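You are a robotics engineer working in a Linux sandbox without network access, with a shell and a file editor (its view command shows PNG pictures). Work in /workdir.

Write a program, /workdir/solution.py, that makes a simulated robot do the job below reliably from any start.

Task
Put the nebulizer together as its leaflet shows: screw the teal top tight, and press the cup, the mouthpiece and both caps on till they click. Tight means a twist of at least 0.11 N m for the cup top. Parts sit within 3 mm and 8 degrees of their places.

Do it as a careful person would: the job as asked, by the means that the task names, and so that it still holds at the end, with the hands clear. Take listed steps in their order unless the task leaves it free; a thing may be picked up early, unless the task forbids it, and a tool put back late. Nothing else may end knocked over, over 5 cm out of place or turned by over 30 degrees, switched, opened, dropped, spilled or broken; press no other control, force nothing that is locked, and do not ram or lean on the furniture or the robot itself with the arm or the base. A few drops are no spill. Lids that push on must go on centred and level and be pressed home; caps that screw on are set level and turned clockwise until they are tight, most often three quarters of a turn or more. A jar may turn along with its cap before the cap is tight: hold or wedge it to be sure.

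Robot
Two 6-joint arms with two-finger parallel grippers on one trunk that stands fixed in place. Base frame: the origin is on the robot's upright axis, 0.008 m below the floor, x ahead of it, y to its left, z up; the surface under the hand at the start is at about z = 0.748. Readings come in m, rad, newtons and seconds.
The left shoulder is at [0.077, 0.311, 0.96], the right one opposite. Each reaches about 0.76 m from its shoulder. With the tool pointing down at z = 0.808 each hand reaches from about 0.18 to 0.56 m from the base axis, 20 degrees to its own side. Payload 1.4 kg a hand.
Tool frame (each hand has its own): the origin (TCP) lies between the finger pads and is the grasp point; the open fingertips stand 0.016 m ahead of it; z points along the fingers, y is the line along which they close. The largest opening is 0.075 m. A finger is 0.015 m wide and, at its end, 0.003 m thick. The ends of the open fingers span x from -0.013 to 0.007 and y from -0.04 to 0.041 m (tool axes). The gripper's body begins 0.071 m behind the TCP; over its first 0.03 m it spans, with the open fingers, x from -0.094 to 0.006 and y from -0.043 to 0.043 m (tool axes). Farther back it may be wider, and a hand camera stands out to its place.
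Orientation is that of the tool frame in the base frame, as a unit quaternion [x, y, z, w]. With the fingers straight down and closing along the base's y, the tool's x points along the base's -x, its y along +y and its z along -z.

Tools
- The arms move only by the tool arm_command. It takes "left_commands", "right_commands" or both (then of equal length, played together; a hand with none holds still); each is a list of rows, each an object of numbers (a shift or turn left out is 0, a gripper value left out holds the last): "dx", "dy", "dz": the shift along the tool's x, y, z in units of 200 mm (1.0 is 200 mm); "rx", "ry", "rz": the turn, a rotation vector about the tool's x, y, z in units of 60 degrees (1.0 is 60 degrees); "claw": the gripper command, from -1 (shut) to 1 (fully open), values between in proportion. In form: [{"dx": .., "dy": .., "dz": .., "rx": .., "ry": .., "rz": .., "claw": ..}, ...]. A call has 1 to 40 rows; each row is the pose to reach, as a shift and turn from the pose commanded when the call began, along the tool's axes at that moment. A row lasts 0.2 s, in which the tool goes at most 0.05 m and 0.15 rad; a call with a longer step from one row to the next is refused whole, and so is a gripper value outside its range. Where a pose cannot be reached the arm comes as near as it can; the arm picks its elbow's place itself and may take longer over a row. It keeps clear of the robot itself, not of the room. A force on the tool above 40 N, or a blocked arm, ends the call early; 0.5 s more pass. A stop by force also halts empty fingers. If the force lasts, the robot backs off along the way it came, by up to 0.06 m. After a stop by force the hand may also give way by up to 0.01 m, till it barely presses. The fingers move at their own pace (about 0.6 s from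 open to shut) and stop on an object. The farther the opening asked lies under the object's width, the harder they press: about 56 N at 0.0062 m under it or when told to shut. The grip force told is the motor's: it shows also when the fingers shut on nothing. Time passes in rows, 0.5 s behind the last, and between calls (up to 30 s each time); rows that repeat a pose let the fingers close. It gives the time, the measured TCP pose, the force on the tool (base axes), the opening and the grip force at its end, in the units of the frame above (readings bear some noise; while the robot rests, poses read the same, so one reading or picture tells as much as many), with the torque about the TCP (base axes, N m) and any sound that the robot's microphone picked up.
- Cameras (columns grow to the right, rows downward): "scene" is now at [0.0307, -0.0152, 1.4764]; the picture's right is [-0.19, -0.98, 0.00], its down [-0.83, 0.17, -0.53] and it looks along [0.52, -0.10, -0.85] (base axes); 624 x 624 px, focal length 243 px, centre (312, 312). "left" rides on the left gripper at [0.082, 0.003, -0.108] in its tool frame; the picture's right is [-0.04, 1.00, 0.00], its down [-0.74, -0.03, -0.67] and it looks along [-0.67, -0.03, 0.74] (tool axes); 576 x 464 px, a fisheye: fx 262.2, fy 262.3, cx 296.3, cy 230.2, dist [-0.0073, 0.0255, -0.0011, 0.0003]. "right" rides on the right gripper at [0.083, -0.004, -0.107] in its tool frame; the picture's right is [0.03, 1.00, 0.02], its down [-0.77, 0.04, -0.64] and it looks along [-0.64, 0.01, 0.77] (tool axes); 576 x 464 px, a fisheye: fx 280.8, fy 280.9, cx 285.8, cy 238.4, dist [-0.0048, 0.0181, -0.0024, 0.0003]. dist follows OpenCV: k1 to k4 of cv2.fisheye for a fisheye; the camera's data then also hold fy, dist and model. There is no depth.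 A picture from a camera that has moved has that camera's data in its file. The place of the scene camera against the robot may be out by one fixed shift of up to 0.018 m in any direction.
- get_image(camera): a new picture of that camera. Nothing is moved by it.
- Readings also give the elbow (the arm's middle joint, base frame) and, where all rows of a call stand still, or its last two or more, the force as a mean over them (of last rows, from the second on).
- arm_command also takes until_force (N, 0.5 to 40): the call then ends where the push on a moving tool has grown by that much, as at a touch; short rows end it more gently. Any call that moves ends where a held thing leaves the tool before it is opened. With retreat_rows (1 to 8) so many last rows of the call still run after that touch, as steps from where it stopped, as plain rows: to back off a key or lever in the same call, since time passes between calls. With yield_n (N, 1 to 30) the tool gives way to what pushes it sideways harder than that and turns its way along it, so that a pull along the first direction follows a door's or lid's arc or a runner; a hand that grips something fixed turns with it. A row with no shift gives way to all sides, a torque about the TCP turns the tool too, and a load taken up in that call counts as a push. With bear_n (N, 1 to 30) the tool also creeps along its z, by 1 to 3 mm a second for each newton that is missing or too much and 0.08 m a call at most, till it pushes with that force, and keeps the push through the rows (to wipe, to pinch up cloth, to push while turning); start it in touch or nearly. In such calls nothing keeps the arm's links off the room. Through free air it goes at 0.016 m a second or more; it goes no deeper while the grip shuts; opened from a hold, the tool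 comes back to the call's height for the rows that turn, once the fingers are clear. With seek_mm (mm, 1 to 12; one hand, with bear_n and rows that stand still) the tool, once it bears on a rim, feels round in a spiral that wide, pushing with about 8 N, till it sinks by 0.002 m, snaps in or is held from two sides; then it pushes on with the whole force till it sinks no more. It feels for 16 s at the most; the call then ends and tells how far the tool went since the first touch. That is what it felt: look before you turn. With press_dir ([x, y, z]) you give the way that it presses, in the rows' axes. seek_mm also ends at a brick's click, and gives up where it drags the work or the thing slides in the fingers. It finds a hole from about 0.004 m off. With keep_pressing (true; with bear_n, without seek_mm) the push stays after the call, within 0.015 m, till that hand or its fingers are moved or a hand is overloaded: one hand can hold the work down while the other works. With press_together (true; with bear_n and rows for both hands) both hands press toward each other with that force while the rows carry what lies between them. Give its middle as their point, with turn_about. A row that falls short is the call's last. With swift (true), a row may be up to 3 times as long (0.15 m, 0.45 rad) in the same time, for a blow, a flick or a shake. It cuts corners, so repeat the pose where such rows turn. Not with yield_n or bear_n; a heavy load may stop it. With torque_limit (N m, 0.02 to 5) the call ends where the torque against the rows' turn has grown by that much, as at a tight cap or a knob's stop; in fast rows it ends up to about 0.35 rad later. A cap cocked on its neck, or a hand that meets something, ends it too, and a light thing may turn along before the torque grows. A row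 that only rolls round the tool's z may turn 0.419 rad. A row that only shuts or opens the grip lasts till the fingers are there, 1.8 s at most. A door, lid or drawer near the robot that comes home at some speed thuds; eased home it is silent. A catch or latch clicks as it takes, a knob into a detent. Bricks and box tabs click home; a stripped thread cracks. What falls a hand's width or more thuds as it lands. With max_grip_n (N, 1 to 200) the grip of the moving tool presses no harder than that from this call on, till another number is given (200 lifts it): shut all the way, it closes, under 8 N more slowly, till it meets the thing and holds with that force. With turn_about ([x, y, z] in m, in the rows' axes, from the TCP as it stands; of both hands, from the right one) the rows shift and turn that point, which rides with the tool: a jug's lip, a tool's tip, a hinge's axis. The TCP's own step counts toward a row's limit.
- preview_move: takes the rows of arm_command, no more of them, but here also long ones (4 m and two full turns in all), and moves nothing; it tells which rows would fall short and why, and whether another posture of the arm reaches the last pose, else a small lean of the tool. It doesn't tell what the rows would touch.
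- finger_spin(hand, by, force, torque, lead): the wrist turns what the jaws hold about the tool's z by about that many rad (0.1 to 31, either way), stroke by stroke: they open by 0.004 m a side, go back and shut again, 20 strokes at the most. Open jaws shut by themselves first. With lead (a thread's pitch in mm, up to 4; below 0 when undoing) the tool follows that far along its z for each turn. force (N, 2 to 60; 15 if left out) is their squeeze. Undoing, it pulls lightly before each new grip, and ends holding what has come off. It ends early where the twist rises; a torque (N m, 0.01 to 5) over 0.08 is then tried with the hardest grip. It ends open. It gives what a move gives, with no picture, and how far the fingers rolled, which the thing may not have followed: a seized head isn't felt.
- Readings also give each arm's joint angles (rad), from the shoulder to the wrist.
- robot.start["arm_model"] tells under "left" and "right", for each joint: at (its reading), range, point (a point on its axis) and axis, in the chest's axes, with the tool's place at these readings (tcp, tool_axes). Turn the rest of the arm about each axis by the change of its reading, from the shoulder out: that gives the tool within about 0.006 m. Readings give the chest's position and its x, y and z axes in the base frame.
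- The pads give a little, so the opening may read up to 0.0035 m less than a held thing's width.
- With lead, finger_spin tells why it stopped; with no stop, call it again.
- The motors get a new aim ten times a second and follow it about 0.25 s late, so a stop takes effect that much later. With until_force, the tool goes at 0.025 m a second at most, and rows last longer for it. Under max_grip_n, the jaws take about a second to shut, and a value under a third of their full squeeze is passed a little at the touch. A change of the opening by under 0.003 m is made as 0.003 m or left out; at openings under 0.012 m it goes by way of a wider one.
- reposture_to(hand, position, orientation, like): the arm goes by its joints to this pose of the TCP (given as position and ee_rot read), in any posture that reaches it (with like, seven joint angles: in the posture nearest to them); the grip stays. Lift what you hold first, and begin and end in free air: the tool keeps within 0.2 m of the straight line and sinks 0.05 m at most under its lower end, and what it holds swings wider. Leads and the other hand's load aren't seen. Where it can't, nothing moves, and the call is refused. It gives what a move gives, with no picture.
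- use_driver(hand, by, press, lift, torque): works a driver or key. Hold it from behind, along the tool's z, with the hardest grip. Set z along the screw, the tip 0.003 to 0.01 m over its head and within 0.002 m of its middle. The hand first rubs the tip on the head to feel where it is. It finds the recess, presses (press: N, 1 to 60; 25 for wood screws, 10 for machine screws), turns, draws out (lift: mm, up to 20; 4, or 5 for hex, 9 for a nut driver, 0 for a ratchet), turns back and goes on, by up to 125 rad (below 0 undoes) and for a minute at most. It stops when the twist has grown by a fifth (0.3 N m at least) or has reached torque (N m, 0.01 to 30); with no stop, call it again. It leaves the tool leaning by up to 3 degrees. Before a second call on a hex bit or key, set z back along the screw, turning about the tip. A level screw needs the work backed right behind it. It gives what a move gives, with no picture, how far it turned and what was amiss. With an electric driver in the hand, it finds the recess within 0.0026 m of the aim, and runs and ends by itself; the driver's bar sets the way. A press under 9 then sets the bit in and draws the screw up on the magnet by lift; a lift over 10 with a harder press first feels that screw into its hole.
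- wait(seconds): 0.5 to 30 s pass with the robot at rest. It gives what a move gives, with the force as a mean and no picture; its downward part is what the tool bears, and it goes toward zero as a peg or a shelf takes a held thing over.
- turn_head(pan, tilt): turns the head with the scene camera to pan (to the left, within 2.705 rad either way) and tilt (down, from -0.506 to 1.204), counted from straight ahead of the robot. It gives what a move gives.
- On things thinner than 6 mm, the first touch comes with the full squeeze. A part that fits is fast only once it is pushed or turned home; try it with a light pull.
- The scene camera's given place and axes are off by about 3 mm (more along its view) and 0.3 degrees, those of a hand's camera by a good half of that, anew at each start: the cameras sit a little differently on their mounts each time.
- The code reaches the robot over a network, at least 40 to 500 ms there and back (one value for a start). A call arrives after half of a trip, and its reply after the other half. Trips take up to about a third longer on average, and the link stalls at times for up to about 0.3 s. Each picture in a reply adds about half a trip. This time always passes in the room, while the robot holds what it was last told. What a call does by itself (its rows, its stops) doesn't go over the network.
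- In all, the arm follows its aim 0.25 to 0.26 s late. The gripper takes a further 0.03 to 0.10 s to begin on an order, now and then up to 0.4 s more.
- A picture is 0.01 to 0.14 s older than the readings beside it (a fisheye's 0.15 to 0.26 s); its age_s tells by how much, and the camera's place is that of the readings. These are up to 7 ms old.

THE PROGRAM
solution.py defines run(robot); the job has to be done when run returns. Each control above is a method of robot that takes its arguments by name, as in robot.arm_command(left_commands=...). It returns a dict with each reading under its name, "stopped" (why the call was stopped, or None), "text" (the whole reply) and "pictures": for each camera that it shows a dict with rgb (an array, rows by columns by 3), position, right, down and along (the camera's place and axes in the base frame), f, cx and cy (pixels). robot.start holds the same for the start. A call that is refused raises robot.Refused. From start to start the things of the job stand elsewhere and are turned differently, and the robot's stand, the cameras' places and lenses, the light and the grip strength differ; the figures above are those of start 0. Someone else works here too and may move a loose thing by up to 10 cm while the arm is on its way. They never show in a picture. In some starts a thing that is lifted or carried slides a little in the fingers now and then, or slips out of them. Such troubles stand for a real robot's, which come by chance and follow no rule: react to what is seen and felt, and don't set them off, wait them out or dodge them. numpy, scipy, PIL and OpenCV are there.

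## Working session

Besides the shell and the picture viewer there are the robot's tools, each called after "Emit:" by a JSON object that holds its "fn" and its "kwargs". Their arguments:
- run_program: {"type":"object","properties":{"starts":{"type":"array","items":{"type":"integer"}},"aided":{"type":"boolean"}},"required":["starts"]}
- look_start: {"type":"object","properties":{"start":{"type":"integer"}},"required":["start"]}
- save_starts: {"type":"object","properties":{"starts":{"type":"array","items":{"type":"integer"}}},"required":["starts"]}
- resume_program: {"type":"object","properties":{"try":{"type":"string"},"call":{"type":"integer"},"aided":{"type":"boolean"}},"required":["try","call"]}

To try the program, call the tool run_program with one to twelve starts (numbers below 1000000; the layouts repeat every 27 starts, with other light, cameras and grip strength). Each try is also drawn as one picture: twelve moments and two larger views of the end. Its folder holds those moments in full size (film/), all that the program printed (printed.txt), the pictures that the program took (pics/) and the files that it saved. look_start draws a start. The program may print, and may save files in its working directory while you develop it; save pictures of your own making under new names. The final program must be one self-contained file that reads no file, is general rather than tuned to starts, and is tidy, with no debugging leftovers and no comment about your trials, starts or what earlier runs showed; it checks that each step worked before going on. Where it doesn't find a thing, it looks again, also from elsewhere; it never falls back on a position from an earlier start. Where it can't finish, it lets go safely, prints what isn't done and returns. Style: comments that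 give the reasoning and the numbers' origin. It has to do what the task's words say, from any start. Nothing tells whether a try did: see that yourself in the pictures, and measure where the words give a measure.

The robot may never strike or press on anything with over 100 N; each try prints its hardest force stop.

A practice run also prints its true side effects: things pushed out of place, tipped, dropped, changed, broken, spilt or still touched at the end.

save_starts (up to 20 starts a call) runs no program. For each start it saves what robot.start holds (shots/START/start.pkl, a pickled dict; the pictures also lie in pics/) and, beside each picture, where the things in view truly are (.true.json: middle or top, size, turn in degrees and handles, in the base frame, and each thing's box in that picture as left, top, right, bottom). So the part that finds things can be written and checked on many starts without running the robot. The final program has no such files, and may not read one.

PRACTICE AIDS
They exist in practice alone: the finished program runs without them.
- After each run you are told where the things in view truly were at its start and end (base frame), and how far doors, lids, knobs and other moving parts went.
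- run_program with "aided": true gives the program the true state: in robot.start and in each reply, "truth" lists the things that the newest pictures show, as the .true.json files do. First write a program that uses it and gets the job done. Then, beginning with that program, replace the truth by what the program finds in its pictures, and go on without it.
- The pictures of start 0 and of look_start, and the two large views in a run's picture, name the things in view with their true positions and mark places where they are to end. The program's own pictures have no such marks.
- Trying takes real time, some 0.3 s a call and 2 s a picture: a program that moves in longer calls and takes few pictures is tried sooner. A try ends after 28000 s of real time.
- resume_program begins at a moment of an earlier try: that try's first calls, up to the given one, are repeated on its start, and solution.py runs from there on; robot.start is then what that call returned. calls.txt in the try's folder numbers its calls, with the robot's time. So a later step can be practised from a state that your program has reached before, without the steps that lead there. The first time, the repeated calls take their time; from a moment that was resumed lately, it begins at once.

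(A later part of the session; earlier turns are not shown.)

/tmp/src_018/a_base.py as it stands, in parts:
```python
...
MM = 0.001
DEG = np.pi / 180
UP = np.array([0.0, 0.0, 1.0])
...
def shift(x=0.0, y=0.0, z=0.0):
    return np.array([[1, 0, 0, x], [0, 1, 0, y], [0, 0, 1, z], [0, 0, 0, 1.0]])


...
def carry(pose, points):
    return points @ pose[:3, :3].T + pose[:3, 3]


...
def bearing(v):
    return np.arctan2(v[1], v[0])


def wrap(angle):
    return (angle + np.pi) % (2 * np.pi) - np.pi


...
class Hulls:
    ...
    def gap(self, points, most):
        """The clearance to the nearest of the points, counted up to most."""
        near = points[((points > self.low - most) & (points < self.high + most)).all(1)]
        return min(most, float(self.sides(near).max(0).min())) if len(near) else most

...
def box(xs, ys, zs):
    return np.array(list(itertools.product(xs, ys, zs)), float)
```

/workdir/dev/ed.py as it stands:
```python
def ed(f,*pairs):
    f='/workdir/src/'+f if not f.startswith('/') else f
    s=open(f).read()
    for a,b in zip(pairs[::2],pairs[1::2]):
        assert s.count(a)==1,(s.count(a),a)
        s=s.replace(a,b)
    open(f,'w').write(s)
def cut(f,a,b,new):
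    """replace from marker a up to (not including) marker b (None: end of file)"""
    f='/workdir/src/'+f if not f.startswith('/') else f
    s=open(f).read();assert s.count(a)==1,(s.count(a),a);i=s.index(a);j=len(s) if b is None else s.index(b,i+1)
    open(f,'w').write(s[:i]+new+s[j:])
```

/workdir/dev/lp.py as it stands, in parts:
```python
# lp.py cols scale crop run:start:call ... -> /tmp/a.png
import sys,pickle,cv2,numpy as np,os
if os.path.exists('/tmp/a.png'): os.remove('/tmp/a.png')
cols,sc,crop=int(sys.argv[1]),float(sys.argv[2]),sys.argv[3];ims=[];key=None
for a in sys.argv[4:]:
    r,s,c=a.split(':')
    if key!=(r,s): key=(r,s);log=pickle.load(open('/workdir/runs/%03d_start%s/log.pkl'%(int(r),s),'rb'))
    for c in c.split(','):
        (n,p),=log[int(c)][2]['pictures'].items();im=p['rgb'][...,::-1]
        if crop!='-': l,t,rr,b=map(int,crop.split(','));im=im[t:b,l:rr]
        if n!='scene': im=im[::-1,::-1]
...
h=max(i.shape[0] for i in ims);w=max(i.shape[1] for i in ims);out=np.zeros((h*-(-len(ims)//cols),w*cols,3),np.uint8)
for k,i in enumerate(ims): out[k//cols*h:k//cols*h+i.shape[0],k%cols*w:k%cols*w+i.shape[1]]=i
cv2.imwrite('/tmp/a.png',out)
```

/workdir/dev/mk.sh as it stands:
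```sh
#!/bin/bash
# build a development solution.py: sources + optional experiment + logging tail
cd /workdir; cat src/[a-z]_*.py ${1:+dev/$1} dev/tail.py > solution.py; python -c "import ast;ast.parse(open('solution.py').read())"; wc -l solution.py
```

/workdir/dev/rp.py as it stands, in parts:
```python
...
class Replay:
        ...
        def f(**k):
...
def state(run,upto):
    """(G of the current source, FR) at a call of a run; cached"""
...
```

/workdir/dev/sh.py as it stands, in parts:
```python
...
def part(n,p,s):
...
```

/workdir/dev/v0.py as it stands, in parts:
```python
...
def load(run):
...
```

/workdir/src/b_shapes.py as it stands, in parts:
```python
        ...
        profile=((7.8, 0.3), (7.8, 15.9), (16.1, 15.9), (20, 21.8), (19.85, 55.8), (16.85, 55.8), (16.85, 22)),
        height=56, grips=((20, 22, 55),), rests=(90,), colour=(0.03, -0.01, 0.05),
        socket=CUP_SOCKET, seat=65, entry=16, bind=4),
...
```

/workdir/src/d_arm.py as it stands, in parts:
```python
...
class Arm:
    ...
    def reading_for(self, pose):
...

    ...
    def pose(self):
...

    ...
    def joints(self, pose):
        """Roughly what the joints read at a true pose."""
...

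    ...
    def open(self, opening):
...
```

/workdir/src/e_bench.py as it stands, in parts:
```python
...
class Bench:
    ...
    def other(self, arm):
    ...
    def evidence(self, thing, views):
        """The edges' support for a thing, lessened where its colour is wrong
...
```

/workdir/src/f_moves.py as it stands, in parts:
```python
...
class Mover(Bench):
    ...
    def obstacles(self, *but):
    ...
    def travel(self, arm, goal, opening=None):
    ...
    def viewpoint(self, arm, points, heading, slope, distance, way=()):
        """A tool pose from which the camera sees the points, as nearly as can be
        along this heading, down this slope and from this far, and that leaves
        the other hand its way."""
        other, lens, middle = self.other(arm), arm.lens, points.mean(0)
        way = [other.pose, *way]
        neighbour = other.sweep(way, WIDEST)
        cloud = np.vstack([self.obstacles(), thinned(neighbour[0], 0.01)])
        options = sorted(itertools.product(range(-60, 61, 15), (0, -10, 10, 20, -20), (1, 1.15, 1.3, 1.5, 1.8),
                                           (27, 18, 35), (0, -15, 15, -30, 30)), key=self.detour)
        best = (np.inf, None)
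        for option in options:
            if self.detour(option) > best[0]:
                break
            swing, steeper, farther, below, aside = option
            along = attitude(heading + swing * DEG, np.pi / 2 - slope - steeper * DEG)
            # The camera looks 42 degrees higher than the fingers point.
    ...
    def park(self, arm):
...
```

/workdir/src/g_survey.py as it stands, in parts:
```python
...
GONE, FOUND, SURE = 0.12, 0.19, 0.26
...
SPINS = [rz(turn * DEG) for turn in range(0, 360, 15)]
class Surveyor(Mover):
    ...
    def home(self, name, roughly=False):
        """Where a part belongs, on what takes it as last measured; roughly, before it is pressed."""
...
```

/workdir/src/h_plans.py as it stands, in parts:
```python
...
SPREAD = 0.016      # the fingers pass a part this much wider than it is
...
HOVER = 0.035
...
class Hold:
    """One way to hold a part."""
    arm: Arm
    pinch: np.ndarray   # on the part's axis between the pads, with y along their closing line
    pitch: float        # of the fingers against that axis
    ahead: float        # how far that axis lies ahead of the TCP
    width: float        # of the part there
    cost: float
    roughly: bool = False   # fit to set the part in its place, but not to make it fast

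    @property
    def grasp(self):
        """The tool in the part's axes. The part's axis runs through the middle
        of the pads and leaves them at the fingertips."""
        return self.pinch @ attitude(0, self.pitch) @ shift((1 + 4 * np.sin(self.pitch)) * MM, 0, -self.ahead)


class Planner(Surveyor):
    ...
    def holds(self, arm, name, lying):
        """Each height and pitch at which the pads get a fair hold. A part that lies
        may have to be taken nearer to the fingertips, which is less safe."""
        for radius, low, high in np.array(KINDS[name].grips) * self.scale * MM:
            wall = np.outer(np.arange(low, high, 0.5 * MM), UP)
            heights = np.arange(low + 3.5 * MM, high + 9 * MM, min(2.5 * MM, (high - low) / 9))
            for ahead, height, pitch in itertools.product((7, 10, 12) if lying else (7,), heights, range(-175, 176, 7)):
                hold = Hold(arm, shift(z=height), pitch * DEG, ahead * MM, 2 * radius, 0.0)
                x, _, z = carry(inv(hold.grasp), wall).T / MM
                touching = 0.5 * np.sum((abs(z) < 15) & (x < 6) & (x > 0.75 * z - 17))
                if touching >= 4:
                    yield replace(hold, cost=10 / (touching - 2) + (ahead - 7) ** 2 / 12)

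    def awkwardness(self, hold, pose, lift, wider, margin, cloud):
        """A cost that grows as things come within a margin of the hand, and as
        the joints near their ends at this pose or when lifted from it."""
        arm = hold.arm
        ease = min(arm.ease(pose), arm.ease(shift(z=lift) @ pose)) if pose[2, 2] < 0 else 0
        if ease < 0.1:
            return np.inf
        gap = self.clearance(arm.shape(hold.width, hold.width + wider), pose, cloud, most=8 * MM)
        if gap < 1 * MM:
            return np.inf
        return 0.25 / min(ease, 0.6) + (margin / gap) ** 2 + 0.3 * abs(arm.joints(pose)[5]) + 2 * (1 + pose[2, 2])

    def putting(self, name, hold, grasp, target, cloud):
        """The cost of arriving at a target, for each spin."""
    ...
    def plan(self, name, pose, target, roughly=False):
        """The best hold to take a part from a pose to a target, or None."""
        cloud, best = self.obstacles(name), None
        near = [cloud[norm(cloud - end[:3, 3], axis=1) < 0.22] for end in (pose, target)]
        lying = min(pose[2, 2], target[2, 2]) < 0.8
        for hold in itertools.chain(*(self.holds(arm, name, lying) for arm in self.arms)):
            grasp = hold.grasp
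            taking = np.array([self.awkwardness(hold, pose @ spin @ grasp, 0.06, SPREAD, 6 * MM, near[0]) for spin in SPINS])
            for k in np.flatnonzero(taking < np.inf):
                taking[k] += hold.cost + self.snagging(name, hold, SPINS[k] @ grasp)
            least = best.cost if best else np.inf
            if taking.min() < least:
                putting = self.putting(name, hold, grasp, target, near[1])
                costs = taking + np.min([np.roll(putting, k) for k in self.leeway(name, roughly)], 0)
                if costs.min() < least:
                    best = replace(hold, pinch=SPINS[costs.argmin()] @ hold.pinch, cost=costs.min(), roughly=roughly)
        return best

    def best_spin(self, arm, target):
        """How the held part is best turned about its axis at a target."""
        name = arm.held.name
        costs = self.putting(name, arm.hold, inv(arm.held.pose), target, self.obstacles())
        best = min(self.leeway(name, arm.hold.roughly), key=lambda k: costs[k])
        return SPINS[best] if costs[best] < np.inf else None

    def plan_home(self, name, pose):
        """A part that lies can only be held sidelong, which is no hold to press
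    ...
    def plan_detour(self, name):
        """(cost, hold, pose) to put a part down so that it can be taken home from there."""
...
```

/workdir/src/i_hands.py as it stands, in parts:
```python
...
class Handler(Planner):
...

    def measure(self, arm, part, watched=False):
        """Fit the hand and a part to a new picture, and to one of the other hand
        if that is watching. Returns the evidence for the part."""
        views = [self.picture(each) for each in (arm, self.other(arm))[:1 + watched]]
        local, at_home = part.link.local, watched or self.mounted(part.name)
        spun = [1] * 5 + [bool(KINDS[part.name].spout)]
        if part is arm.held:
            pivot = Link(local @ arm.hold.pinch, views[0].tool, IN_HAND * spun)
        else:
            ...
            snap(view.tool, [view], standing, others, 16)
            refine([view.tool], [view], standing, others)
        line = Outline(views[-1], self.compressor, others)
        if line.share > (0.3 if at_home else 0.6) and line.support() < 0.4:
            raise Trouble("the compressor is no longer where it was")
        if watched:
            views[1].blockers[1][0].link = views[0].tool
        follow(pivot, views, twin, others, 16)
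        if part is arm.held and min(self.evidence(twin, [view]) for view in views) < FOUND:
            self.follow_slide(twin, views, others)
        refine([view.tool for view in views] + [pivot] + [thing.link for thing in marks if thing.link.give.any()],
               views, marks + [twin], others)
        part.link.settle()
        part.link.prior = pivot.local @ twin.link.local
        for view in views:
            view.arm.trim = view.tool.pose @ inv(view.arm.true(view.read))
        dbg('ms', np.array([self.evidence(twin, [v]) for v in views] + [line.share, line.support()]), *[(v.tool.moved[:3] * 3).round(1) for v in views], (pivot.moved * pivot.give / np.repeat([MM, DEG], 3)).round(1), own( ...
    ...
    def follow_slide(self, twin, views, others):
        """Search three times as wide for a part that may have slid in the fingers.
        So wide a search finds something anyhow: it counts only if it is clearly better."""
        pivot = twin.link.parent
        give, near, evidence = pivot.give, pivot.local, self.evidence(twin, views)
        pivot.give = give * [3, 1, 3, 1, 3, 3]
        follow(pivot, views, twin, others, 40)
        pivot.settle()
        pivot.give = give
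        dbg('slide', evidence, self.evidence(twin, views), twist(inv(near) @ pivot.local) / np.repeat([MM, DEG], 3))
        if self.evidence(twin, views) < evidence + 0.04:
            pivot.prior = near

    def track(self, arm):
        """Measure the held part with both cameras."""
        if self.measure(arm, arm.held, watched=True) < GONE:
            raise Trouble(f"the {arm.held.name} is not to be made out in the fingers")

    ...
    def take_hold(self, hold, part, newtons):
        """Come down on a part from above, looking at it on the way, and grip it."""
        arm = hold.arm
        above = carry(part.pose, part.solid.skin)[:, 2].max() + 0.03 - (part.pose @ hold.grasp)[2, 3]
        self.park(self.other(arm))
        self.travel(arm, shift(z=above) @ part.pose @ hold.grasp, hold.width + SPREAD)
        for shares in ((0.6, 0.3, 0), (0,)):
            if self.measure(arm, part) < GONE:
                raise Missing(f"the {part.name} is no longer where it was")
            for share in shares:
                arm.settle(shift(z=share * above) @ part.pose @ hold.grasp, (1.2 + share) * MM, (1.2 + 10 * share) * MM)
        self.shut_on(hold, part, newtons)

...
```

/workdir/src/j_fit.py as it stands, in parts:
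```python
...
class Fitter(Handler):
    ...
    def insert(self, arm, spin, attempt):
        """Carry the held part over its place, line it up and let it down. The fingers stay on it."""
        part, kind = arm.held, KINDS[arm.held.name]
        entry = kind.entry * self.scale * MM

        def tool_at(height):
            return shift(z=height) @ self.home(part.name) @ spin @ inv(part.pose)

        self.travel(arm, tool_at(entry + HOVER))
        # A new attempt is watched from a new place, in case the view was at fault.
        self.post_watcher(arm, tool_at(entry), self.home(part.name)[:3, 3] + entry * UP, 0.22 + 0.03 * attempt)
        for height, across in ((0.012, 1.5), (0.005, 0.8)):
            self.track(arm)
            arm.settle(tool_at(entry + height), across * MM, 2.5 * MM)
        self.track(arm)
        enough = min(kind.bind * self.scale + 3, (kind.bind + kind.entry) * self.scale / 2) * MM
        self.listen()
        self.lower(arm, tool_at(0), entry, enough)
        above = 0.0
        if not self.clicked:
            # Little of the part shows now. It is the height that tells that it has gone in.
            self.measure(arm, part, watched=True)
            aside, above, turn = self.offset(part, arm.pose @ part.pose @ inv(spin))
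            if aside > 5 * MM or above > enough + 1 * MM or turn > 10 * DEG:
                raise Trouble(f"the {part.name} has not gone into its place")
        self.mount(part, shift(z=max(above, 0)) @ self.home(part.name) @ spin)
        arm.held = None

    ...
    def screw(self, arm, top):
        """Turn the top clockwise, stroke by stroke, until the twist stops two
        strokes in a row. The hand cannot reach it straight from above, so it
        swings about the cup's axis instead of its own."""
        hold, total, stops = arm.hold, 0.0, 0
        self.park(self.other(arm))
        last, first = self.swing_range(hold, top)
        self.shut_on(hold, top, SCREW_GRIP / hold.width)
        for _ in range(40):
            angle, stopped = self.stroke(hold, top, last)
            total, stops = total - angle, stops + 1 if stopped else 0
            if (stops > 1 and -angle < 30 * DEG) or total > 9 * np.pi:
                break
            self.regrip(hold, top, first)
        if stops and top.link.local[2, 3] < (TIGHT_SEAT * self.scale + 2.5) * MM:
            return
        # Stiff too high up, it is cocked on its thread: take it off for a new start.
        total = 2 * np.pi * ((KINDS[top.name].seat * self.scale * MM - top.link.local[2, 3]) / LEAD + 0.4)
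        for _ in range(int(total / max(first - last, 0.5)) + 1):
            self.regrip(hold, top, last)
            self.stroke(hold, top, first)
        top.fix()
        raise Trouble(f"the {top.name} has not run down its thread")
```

```bash
cd /workdir; cat > /tmp/e1.py <<'E'
import sys;sys.path.insert(0,'/workdir/dev')
from rp import *
import numpy as np
G,FR=state('021_start75',226)
print(FR.keys())
B=FR['step']['self']
for a in B.arms: print(a.side,a.pose[:3,3],a.joints(a.pose),a.held and a.held.name)
print(B.compressor.pose[:3,3],G['bearing'](B.compressor.pose[:2,0]))
import pickle
log=pickle.load(open('/workdir/runs/021_start75/log.pkl','rb'))
for i in range(224,246):
    n,k,r=log[i]
    print(i,n,list(k)[:1],np.round(r.get('left_position',[]),2),np.round(r.get('right_position',[]),2),np.round(r.get('left_joint angles',[]),2),np.round(r.get('right_joint angles',[]),2))
E
time python /tmp/e1.py
```

```text
ended at 227 End()
dict_keys(['run', 'assemble', 'step', 'get_clear', 'grip', 'play', 'truth'])
left [0.26 0.42 0.98] [-0.44 -0.01  1.83  1.27  1.59 -0.53] None
right [ 0.53 -0.07  0.9 ] [ 0.75  1.01  0.93  1.14  2.31 -1.52] None
[ 0.54 -0.03  0.75] -1.8736843956566296
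224 arm_command ['right_commands'] [0.27 0.43 0.98] [ 0.44 -0.21  0.83] [-0.44 -0.01  0.    1.84  1.27  1.59 -0.53] [ 0.39  0.28  0.    2.46 -0.37  2.12  0.9 ]
225 arm_command ['right_commands'] [0.27 0.43 0.98] [ 0.52 -0.09  0.9 ] [-0.44 -0.01  0.    1.84  1.27  1.59 -0.53] [ 0.71  0.91  0.    1.11  0.96  2.29 -1.24]
226 arm_command ['right_commands'] [0.27 0.43 0.98] [ 0.53 -0.06  0.9 ] [-0.44 -0.01  0.    1.84  1.27  1.59 -0.53] [ 0.75  1.01  0.    0.93  1.13  2.31 -1.52]
227 arm_command ['right_commands'] [0.27 0.43 0.98] [ 0.53 -0.06  0.9 ] [-0.44 -0.01  0.    1.84  1.27  1.59 -0.53] [ 0.75  1.01  0.    0.93  1.13  2.31 -1.52]
228 arm_command ['right_commands'] [0.27 0.43 0.98] [ 0.27 -0.43  0.98] [-0.44 -0.01  0.    1.84  1.27  1.59 -0.53] [-0.48 -0.01  0.    1.83  1.25  1.6  -0.45]
229 arm_command ['left_commands'] [0.41 0.29 0.96] [ 0.27 -0.43  0.98] [ 0.09  0.15  0.    1.73  0.92  1.59 -0.3 ] [-0.48 -0.01  0.    1.83  1.25  1.6  -0.45]
230 arm_command ['left_commands'] [0.44 0.03 0.96] [ 0.27 -0.43  0.98] [ 0.63  0.32  0.    1.61  0.56  1.6  -0.06] [-0.48 -0.01  0.    1.83  1.25  1.6  -0.45]
231 get_image ['camera'] [] [] [] []
232 arm_command ['right_commands'] [0.44 0.03 0.96] [ 0.53 -0.18  0.93] [ 0.63  0.32  0.    1.61  0.56  1.6  -0.06] [ 0.52  0.81  0.    1.12  1.15  2.17 -1.31]
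233 arm_command ['right_commands'] [0.44 0.03 0.96] [ 0.53 -0.18  0.93] [ 0.63  0.32  0.    1.61  0.56  1.6  -0.06] [ 0.52  0.81  0.    1.12  1.15  2.17 -1.31]
234 reposture_to ['hand'] [0.44 0.03 0.96] [ 0.53 -0.18  0.93] [ 0.63  0.32  0.    1.61  0.56  1.6  -0.06] [ 0.51  0.81  0.    1.12  1.15  2.17 -1.31]
235 arm_command ['left_commands'] [0.27 0.43 0.98] [ 0.53 -0.18  0.93] [-0.43 -0.    0.    1.84  1.26  1.59 -0.53] [ 0.51  0.81  0.    1.12  1.15  2.17 -1.31]
236 arm_command ['right_commands'] [0.27 0.43 0.98] [ 0.27 -0.43  0.98] [-0.43 -0.    0.    1.84  1.26  1.59 -0.53] [-0.48 -0.01  0.    1.84  1.25  1.6  -0.45]
237 arm_command ['left_commands'] [0.44 0.03 0.96] [ 0.27 -0.43  0.98] [ 0.63  0.32  0.    1.61  0.56  1.59 -0.07] [-0.48 -0.01  0.    1.84  1.25  1.6  -0.45]
238 get_image ['camera'] [] [] [] []
239 arm_command ['right_commands'] [0.44 0.03 0.96] [ 0.53 -0.19  0.93] [ 0.63  0.32  0.    1.61  0.56  1.59 -0.07] [ 0.51  0.81  0.    1.12  1.15  2.17 -1.31]
240 arm_command ['right_commands'] [0.44 0.03 0.96] [ 0.53 -0.19  0.93] [ 0.63  0.32  0.    1.61  0.56  1.59 -0.07] [ 0.51  0.81  0.    1.12  1.15  2.17 -1.31]
241 reposture_to ['hand'] [0.44 0.03 0.96] [ 0.53 -0.19  0.93] [ 0.63  0.32  0.    1.61  0.56  1.59 -0.07] [ 0.51  0.81  0.    1.12  1.15  2.17 -1.31]
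242 arm_command ['left_commands'] [0.27 0.43 0.98] [ 0.53 -0.19  0.93] [-0.44 -0.    0.    1.83  1.27  1.59 -0.53] [ 0.51  0.81  0.    1.12  1.15  2.17 -1.31]
243 arm_command ['right_commands'] [0.27 0.43 0.98] [ 0.27 -0.43  0.98] [-0.44 -0.    0.    1.83  1.27  1.59 -0.53] [-0.48 -0.    0.    1.83  1.25  1.6  -0.45]
244 arm_command ['left_commands'] [0.44 0.03 0.96] [ 0.27 -0.43  0.98] [ 0.63  0.32  0.    1.61  0.56  1.6  -0.07] [-0.48 -0.    0.    1.83  1.25  1.6  -0.45]
245 get_image ['camera'] [] [] [] []
real	1m5.731s
user	1m22.136s
sys	0m1.095s
```

```bash
cd /workdir; cat > /tmp/e2.py <<'E'
import sys;sys.path.insert(0,'/workdir/dev')
from rp import *
import numpy as np,itertools,time
G,FR=state('021_start75',225)
globals().update({k:v for k,v in G.items() if not k.startswith('__')})
print(FR.keys())
B=FR['step']['self'];f=FR['insert'];arm=f['arm'];part=f['part'];entry=f['entry']
print(bearing(f['spin'][:2,0])/DEG)
costs=B.putting(part.name,arm.hold,inv(arm.held.pose),B.home(part.name,True),B.obstacles());print(costs)
w=B.other(arm)
for k in np.flatnonzero(costs<np.inf):
    tool=shift(z=entry)@B.home(part.name)@SPINS[k]@inv(part.pose)
    arm.read=arm.reading_for(shift(z=HOVER)@tool)
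    point=B.home(part.name)[:3,3]+entry*UP
    facing,sight=B.facing(w,point),bearing(point[:2]-(tool@arm.mount)[:2,3])
    swing=min((wrap(sight+side*80*DEG-facing) for side in (1,-1)),key=abs)
    points = point + box((-0.025, 0.025), (-0.025, 0.025), (-0.03, 0, 0.02))
    print(k,'facing',facing/DEG,'sight',sight/DEG,'swing',swing/DEG,'fingers',tool[:3,2],arm.joints(tool))
    for extra in (0,-60,60,-120,120):
        t=time.time()
        try: p=B.viewpoint(w,points,facing+swing+extra*DEG,20*DEG,.22,[tool]);c=(p@w.mount)[:3,3];print('   ',extra,bearing(point-c)/DEG,norm(point-c),(c-point)[2],time.time()-t)
        except Trouble as e: print('   ',extra,e,time.time()-t)
E
time python /tmp/e2.py
```

```text
ended at 226 End()
dict_keys(['run', 'assemble', 'step', 'advance', 'bring', 'insert', 'travel', 'play', 'truth'])
75.0
[ inf  inf  inf  inf  inf 1.79 2.75  inf  inf  inf  inf  inf  inf  inf 2.65 2.24  inf  inf  inf  inf  inf  inf  inf  inf]
5 facing -38.15239561906012 sight -65.73435330212808 swing 52.41804231693203 fingers [ 0.45 -0.49 -0.74] [ 0.76  1.06  1.    1.03  2.32 -1.52]
    0 the left camera cannot get a view 1.2828359603881836
    -60 -90.7343533021281 0.32943752840294904 0.05397056529675359 1.6359503269195557
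    60 the left camera cannot get a view 0.2870047092437744
    -120 -105.7343533021281 0.28544004960591324 0.046330045479408666 0.31299805641174316
    120 the left camera cannot get a view 0.1539149284362793
6 facing -38.15239561906012 sight -50.73435330212817 swing 67.41804231693196 fingers [ 0.56 -0.36 -0.74] [ 0.75  0.82  1.46  0.57  2.29 -1.88]
    0 the left camera cannot get a view 1.0191631317138672
    -60 -90.73435330212817 0.25244251725514244 0.0405996556164 1.3376870155334473
    60 the left camera cannot get a view 0.17673993110656738
    -120 -90.73435330212817 0.25244251725514244 0.0405996556164 0.09470868110656738
    120 the left camera cannot get a view 0.15424680709838867
14 facing -38.15239561906012 sight 69.26564669787183 swing 27.41804231693196 fingers [ 0.03  0.67 -0.74] [0.16 0.87 1.38 0.66 0.88 1.87]
    0 -10.734353302128165 0.21888234640456214 0.07191109819831365 0.054062843322753906
    -60 -70.7343533021282 0.21888234640456217 0.07191109819831365 0.018023252487182617
    60 4.265646697871836 0.25302195776475817 -0.0033333333333334103 0.1985328197479248
    -120 -100.73435330212818 0.21888234640456222 0.07191109819831365 0.03568840026855469
    120 the left camera cannot get a view 0.15420937538146973
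15 facing -38.15239561906012 sight 84.26564669787179 swing 42.418042316931896 fingers [-0.15  0.65 -0.74] [0.16 1.13 0.86 1.15 0.86 1.52]
    0 4.265646697871774 0.25302195776475817 -0.0033333333333334103 0.07488441467285156
    -60 -55.734353302128255 0.21888234640456217 0.07191109819831365 0.005321979522705078
    60 4.265646697871774 0.25302195776475817 -0.0033333333333334103 0.22745323181152344
    -120 -70.73435330212824 0.21888234640456222 0.07191109819831365 0.028463125228881836
    120 the left camera cannot get a view 0.1549532413482666
real	1m13.520s
user	1m30.379s
sys	0m0.846s
```

```bash
cd /workdir; cat > /tmp/e3.py <<'E'
import sys;sys.path.insert(0,'/workdir/dev')
from rp import *
import numpy as np,itertools,time
G,FR=state('021_start78',225)
globals().update({k:v for k,v in G.items() if not k.startswith('__')})
print(FR.keys())
B=FR['step']['self'];print(B.scale,list(B.things))
cup=B.things['medicine cup'];print(cup.pose)
def show(h): return h and (h.arm.side,round(h.pitch/DEG),round(h.pinch[2,3]*1e3),round(h.ahead*1e3),round(h.cost,1))
print('all',show(B.plan_home(cup.name,cup.pose)))
for n in ['valve cap','cup top','mouthpiece','right tray','small stands','large stands']:
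    t=B.things.pop(n);print('without',n,show(B.plan_home(cup.name,cup.pose)));B.things[n]=t
E
time python /tmp/e3.py; python dev/lp.py 3 1 - 21:78:218,220,222,228,241
```

```text
ended at 226 End()
dict_keys(['run', 'assemble', 'step', 'advance', 'fetch', 'pick', 'take_hold', 'travel', 'play', 'truth'])
1.0025611968558115 ['compressor', 'left tray', 'mist baffle', 'small stands', 'air filter', 'filter cap', 'saline vial', 'right tray', 'valve cap', 'cup top', 'mouthpiece', 'medicine cup', 'large stands']
[[-0.02  1.    0.    0.52]
 [-0.01  0.   -1.   -0.18]
 [-1.   -0.02  0.01  0.77]
 [ 0.    0.    0.    1.  ]]
all ('right', -42, 58, 10, np.float64(41.7))
without valve cap ('right', -42, 58, 10, np.float64(41.7))
without cup top ('right', 77, 61, 12, np.float64(39.5))
without mouthpiece ('right', -42, 61, 7, np.float64(12.2))
without right tray ('right', -42, 61, 7, np.float64(25.5))
without small stands ('right', -42, 58, 10, np.float64(41.7))
without large stands ('right', 84, 33, 10, np.float64(7.4))
real	5m10.835s
user	5m30.051s
sys	0m1.270s
Traceback (most recent call last):
  File "/workdir/dev/lp.py", line 9, in <module>
    (n,p),=log[int(c)][2]['pictures'].items();im=p['rgb'][...,::-1]
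    ^^^^^^
ValueError: not enough values to unpack (expected 1, got 0)
```

```bash
cd /workdir; python dev/lp.py 3 1 - 21:78:219,221,223,225,228,241
```

```text
(no output)
```

View /tmp/a.png

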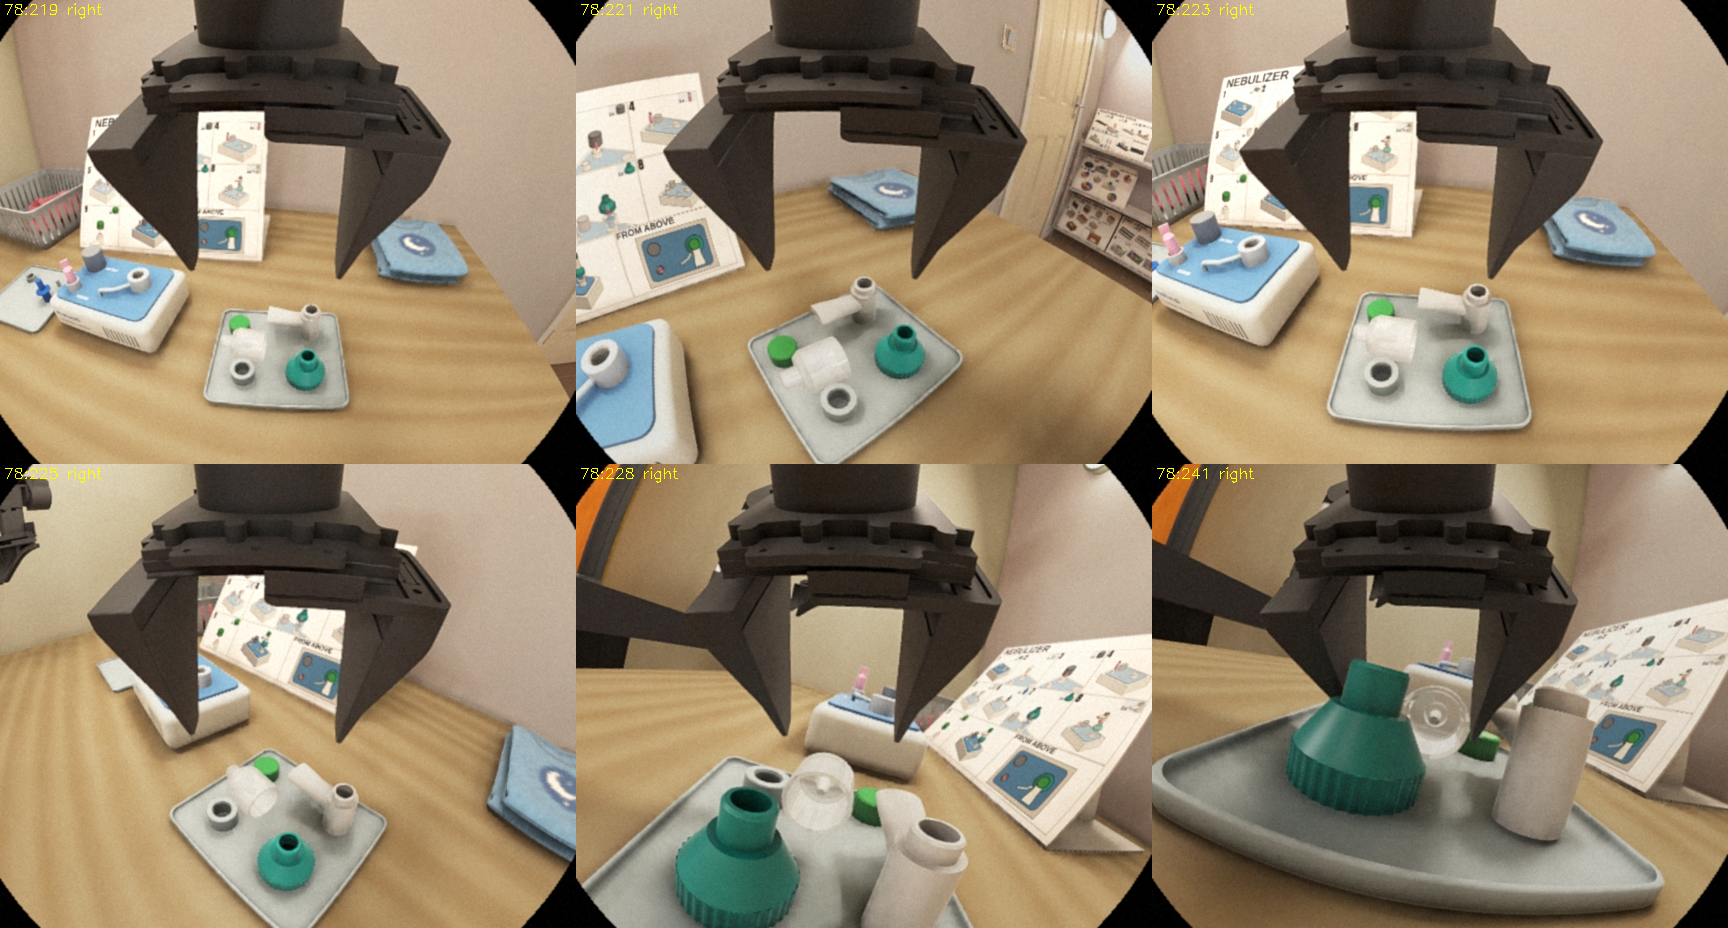

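```bash
cd /workdir; cat > /tmp/e3.py <<'E'
import sys;sys.path.insert(0,'/workdir/dev')
from rp import *
import numpy as np,itertools,time
G,FR=state('021_start78',225)
globals().update({k:v for k,v in G.items() if not k.startswith('__')})
B=FR['step']['self']
cup=B.things['medicine cup']
st=B.things['large stands'];print('gap ring-cup',cup.solid.gap(carry(inv(cup.pose)@st.pose,st.solid.skin),.05))
def show(h): return h and (h.arm.side,round(h.pitch/DEG),round(h.pinch[2,3]*1e3),round(h.ahead*1e3),round(h.cost,1))
for s in (.016,.012,.009,.006):
    G['SPREAD']=s;t=time.time()
    print(s,show(B.plan_home(cup.name,cup.pose)),time.time()-t)
E
time python /tmp/e3.py; grep -h '== ' runs/0{19,20,21}_start*/printed.txt | sed 's/[(),]//g' | awk '{print $NF, $3,$4}' | sort -rn | head -20
```

```text
gap ring-cup 0.0003003999590873718
0.016 ('right', -42, 58, 10, np.float64(41.7)) 8.932233095169067
0.012 ('right', -63, 63, 7, np.float64(17.6)) 9.218968152999878
0.009 ('right', -63, 63, 7, np.float64(17.6)) 9.225180387496948
0.006 ('right', -63, 63, 7, np.float64(17.6)) 9.44211745262146
41.7 medicine cup
16.2 mouthpiece 'right'
10.8 medicine cup
10.7 mouthpiece 'right'
9.8 medicine cup
9.2 medicine cup
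9.0 medicine cup
8.2 valve cap
8.1 valve cap
8.0 valve cap
8.0 valve cap
7.5 valve cap
7.2 valve cap
7.2 mouthpiece 'right'
7.2 air filter
7.1 medicine cup
7.0 mouthpiece 'right'
6.9 mouthpiece 'right'
6.8 valve cap
6.5 valve cap
real	0m37.166s
user	0m36.591s
sys	0m0.756s
```

```bash
cd /workdir; cp -r src /tmp/src_021; cat > /tmp/f1.py <<'E'
import sys;sys.path.insert(0,'/workdir/dev')
from ed import *
ed('h_plans.py',
'''    ahead: float        # how far that axis lies ahead of the TCP
''','''    ahead: float        # how far that axis lies ahead of the TCP
    spread: float       # how much wider than the part the fingers come
''',
'''        """Each height and pitch at which the pads get a fair hold. A part that lies
        may have to be taken nearer to the fingertips, which is less safe."""
''','''        """Each height and pitch at which the pads get a fair hold. A part that lies
        may have to be taken nearer to the fingertips, and one that is hemmed in
        with the fingers less far open. Both are less safe."""
        manners = [(7 * MM, SPREAD, 0)] + lying * [(10 * MM, SPREAD, 0.75), (12 * MM, SPREAD, 2)] + [(7 * MM, 0.7 * SPREAD, 4)]
''',
'''            for ahead, height, pitch in itertools.product((7, 10, 12) if lying else (7,), heights, range(-175, 176, 7)):
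                hold = Hold(arm, shift(z=height), pitch * DEG, ahead * MM, 2 * radius, 0.0)
''','''            for (ahead, spread, risk), height, pitch in itertools.product(manners, heights, range(-175, 176, 7)):
                hold = Hold(arm, shift(z=height), pitch * DEG, ahead, spread, 2 * radius, 0.0)
''',
'''cost=10 / (touching - 2) + (ahead - 7) ** 2 / 12)''','''cost=10 / (touching - 2) + risk)''',
'''            grasp = hold.grasp
            taking = np.array([self.awkwardness(hold, pose @ spin @ grasp, 0.06, SPREAD, 6 * MM, near[0]) for spin in SPINS])
''','''            grasp, least = hold.grasp, best.cost if best else np.inf
            if hold.cost > least:
                continue
            taking = np.array([self.awkwardness(hold, pose @ spin @ grasp, 0.06, hold.spread, 6 * MM, near[0]) for spin in SPINS])
''',
'''            least = best.cost if best else np.inf
            if taking''','''            if taking''',
'''        """How the held part is best turned about its axis at a target."""
        name = arm.held.name
        costs = self.putting(name, arm.hold, inv(arm.held.pose), target, self.obstacles())
''','''        """How the held part is best turned about its axis at a target, or None."""
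        name, grasp = arm.held.name, inv(arm.held.pose)
        costs = self.putting(name, arm.hold, grasp, target, self.obstacles())
        # A wrist that leans over to the other arm's side takes that one's view.
        costs += [3 * max(0, -arm.mirror * (target @ spin @ grasp)[1, 2] - 0.2) for spin in SPINS]
''')
ed('f_moves.py','range(-60, 61, 15)','range(-120, 121, 15)')
ed('j_fit.py','''        self.travel(arm, tool_at(entry + HOVER))
''','''        self.park(self.other(arm))
        self.travel(arm, tool_at(entry + HOVER))
''')
ed('i_hands.py','def measure(self, arm, part, watched=False):','def measure(self, arm, part, watched=False, carried=False):',
'''        if part is arm.held and min(self.evidence''','''        if carried and min(self.evidence''',
'''self.measure(arm, arm.held, watched=True) < GONE''','''self.measure(arm, arm.held, watched=True, carried=True) < GONE''',
'''        if self.evidence(twin, views) < evidence + 0.04:''','''        if self.evidence(twin, views) < evidence + 0.05:''')
E
python /tmp/f1.py; cat > /tmp/e3.py <<'E'
import sys;sys.path.insert(0,'/workdir/dev')
from rp import *
import numpy as np,itertools,time
for c in (225,211):
    G,FR=state('021_start78',c)
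    globals().update({k:v for k,v in G.items() if not k.startswith('__')})
    B=FR['step']['self']
    cup=B.things['medicine cup']
    def show(h): return h and (h.arm.side,round(h.pitch/DEG),round(h.pinch[2,3]*1e3),round(h.ahead*1e3),h.spread,round(h.cost,1))
    t=time.time();print(show(B.plan_home(cup.name,cup.pose)),time.time()-t, cup.middle)
E
time python /tmp/e3.py; grep -H '== medicine' runs/0{1,2}*_start{24,51,78}/printed.txt
```

```text
runs/021_start78/printed.txt:[211] == medicine cup None
runs/021_start78/printed.txt:[225] == medicine cup ('right', -42, 58, 41.7)Traceback (most recent call last):
  File "/tmp/e3.py", line 10, in <module>
    t=time.time();print(show(B.plan_home(cup.name,cup.pose)),time.time()-t, cup.middle)
                             ~~~~~~~~~~~^^^^^^^^^^^^^^^^^^^
  File "/workdir/src/h_plans.py", line 110, in plan_home
    return self.plan(name, pose, self.home(name, roughly), roughly)
           ~~~~~~~~~^^^^^^^^^^^^^^^^^^^^^^^^^^^^^^^^^^^^^^^^^^^^^^^
  File "/workdir/src/h_plans.py", line 83, in plan
    for hold in itertools.chain(*(self.holds(arm, name, lying) for arm in self.arms)):
                ~~~~~~~~~~~~~~~^^^^^^^^^^^^^^^^^^^^^^^^^^^^^^^^^^^^^^^^^^^^^^^^^^^^^^
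  File "/workdir/src/h_plans.py", line 38, in holds
    manners = [(7 * MM, SPREAD, 0)] + lying * [(10 * MM, SPREAD, 0.75), (12 * MM, SPREAD, 2)] + [(7 * MM, 0.7 * SPREAD, 4)]
                                      ~~~~~~^~~~~~~~~~~~~~~~~~~~~~~~~~~~~~~~~~~~~~~~~~~~~~~~~
TypeError: can't multiply sequence by non-int of type 'numpy.bool'

real	0m0.328s
user	0m0.467s
sys	0m0.059s
grep: runs/01*_start24/printed.txt: No such file or directory
grep: runs/01*_start51/printed.txt: No such file or directory
grep: runs/01*_start78/printed.txt: No such file or directory
grep: runs/02*_start24/printed.txt: No such file or directory
grep: runs/02*_start51/printed.txt: No such file or directory
```

```bash
cd /workdir; cat > /tmp/f1.py <<'E'
import sys;sys.path.insert(0,'/workdir/dev')
from ed import *
ed('h_plans.py','''        manners = [(7 * MM, SPREAD, 0)] + lying * [(10 * MM, SPREAD, 0.75), (12 * MM, SPREAD, 2)] + [(7 * MM, 0.7 * SPREAD, 4)]
''','''        manners = [(7 * MM, SPREAD, 0), (7 * MM, 0.7 * SPREAD, 4)]
        if lying:
            manners += [(10 * MM, SPREAD, 0.75), (12 * MM, SPREAD, 2), (12 * MM, 0.7 * SPREAD, 6)]
''')
ed('i_hands.py','hold.width + SPREAD)','hold.width + hold.spread)')
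E
python /tmp/f1.py; time python /tmp/e3.py; cat dev/t8.py; cat dev/all.sh
```

```text
('right', -63, 63, 7, 0.0112, np.float64(21.6)) 14.88750958442688 [ 0.52 -0.2   0.77]
ended at 212 End()
None 16.10416269302368 [ 0.52 -0.2   0.77]
exec(open('/workdir/dev/S.py').read())
d=lambda p:'NONE' if p is None else f'{p.arm.side[0]}{p.cost:.1f}/h{p.pinch[2,3]*1e3:.0f}/a{p.pitch/DEG:.0f}'+('' if p.ahead<.008 else f'/d{p.ahead*1e3:.0f}')
for run in sys.argv[1:]:
    B=pickle.load(open(f'/tmp/b_{run}.pkl','rb'));o=run[9:];t0=time.time();B.scale=0;B.adopt()
    for n in KINDS:
        p=B.plan_home(n,B.things[n].pose);o+=' '+d(p)
        if p is None or p.cost>11: c,f,b=B.plan_detour(n);o+=f' (detour {c:.1f} {d(f)})'
        B.things[n].link=Link(inv(B.compressor.pose)@B.home(n),B.compressor.link)
    print(o,round(time.time()-t0),'s')
cd /workdir; export OMP_NUM_THREADS=1 OPENBLAS_NUM_THREADS=1
A="009_start1 010_start27 010_start31 010_start32 010_start34 010_start36";B="010_start12 010_start21 010_start44 010_start8 010_start15"
(python dev/$1 $A & python dev/$1 $B; wait)
real	4m19.429s
user	4m34.329s
sys	0m1.309s
```

```bash
cd /workdir; cat > /tmp/f1.py <<'E'
import sys;sys.path.insert(0,'/workdir/dev')
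from ed import *
ed('b_shapes.py','grips=((20, 22, 55),)','grips=((20, 22, 55), (8, 1, 15.5))')
E
python /tmp/f1.py; cat > /tmp/e3.py <<'E'
import sys;sys.path.insert(0,'/workdir/dev')
from rp import *
import numpy as np,itertools,time
for c in (int(sys.argv[1]),):
    G,FR=state('021_start78',c)
    globals().update({k:v for k,v in G.items() if not k.startswith('__')})
    B=FR['step']['self']
    cup=B.things['medicine cup']
    st=B.things['large stands'];print(c,'gap ring-cup',cup.solid.gap(carry(inv(cup.pose)@st.pose,st.solid.skin),.05),cup.middle*1e3,cup.pose[:3,2])
    def show(h): return h and (h.arm.side,round(h.pitch/DEG),round(h.pinch[2,3]*1e3),round(h.ahead*1e3),h.spread,round(h.cost,1))
    t=time.time();print(c,show(B.plan_home(cup.name,cup.pose)),time.time()-t)
    t=time.time();cost,h,b=B.plan_detour(cup.name);print(c,cost,show(h),b,time.time()-t)
E
export OMP_NUM_THREADS=1 OPENBLAS_NUM_THREADS=1; python /tmp/e3.py 211 & python /tmp/e3.py 225; wait
```

```text
225 gap ring-cup 0.0003003999590873718 [ 515.47 -204.27  772.05] [ 0.   -1.    0.01]
225 ('right', -63, 63, 7, 0.0112, np.float64(21.6)) 30.657662630081177
225 6.782311316926782 ('right', -91, 9, 10, 0.016, np.float64(5.5)) [[-0.    0.34 -0.94  0.36]
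 [-0.   -0.94 -0.34 -0.09]
 [-1.    0.    0.    0.77]
 [ 0.    0.    0.    1.  ]] 389.70690965652466
211 gap ring-cup -0.00025848671793937683 [ 516.11 -204.08  772.03] [ 0.   -1.    0.02]
211 None 30.720377922058105
211 6.955503806417295 ('right', -91, 9, 10, 0.016, np.float64(5.6)) [[-0.    0.34 -0.94  0.36]
 [-0.   -0.94 -0.34 -0.09]
 [-1.    0.    0.    0.77]
 [ 0.    0.    0.    1.  ]] 390.5797028541565
```

```bash
cd /workdir; cat > /tmp/f1.py <<'E'
import sys;sys.path.insert(0,'/workdir/dev')
from ed import *
ed('h_plans.py','''        arm = hold.arm
        ease = min(arm.ease(pose), arm.ease(shift(z=lift) @ pose)) if pose[2, 2] < 0 else 0
        if ease < 0.1:
''','''        arm = hold.arm
        # The fingers have to point downward, and neither may be under the part.
        if pose[2, 2] > 0 or abs(pose[2, 1]) > 0.6:
            return np.inf
        ease = min(arm.ease(pose), arm.ease(shift(z=lift) @ pose))
        if ease < 0.1:
''')
E
python /tmp/f1.py; dev/mk.sh
```

```text
2135 solution.py
```

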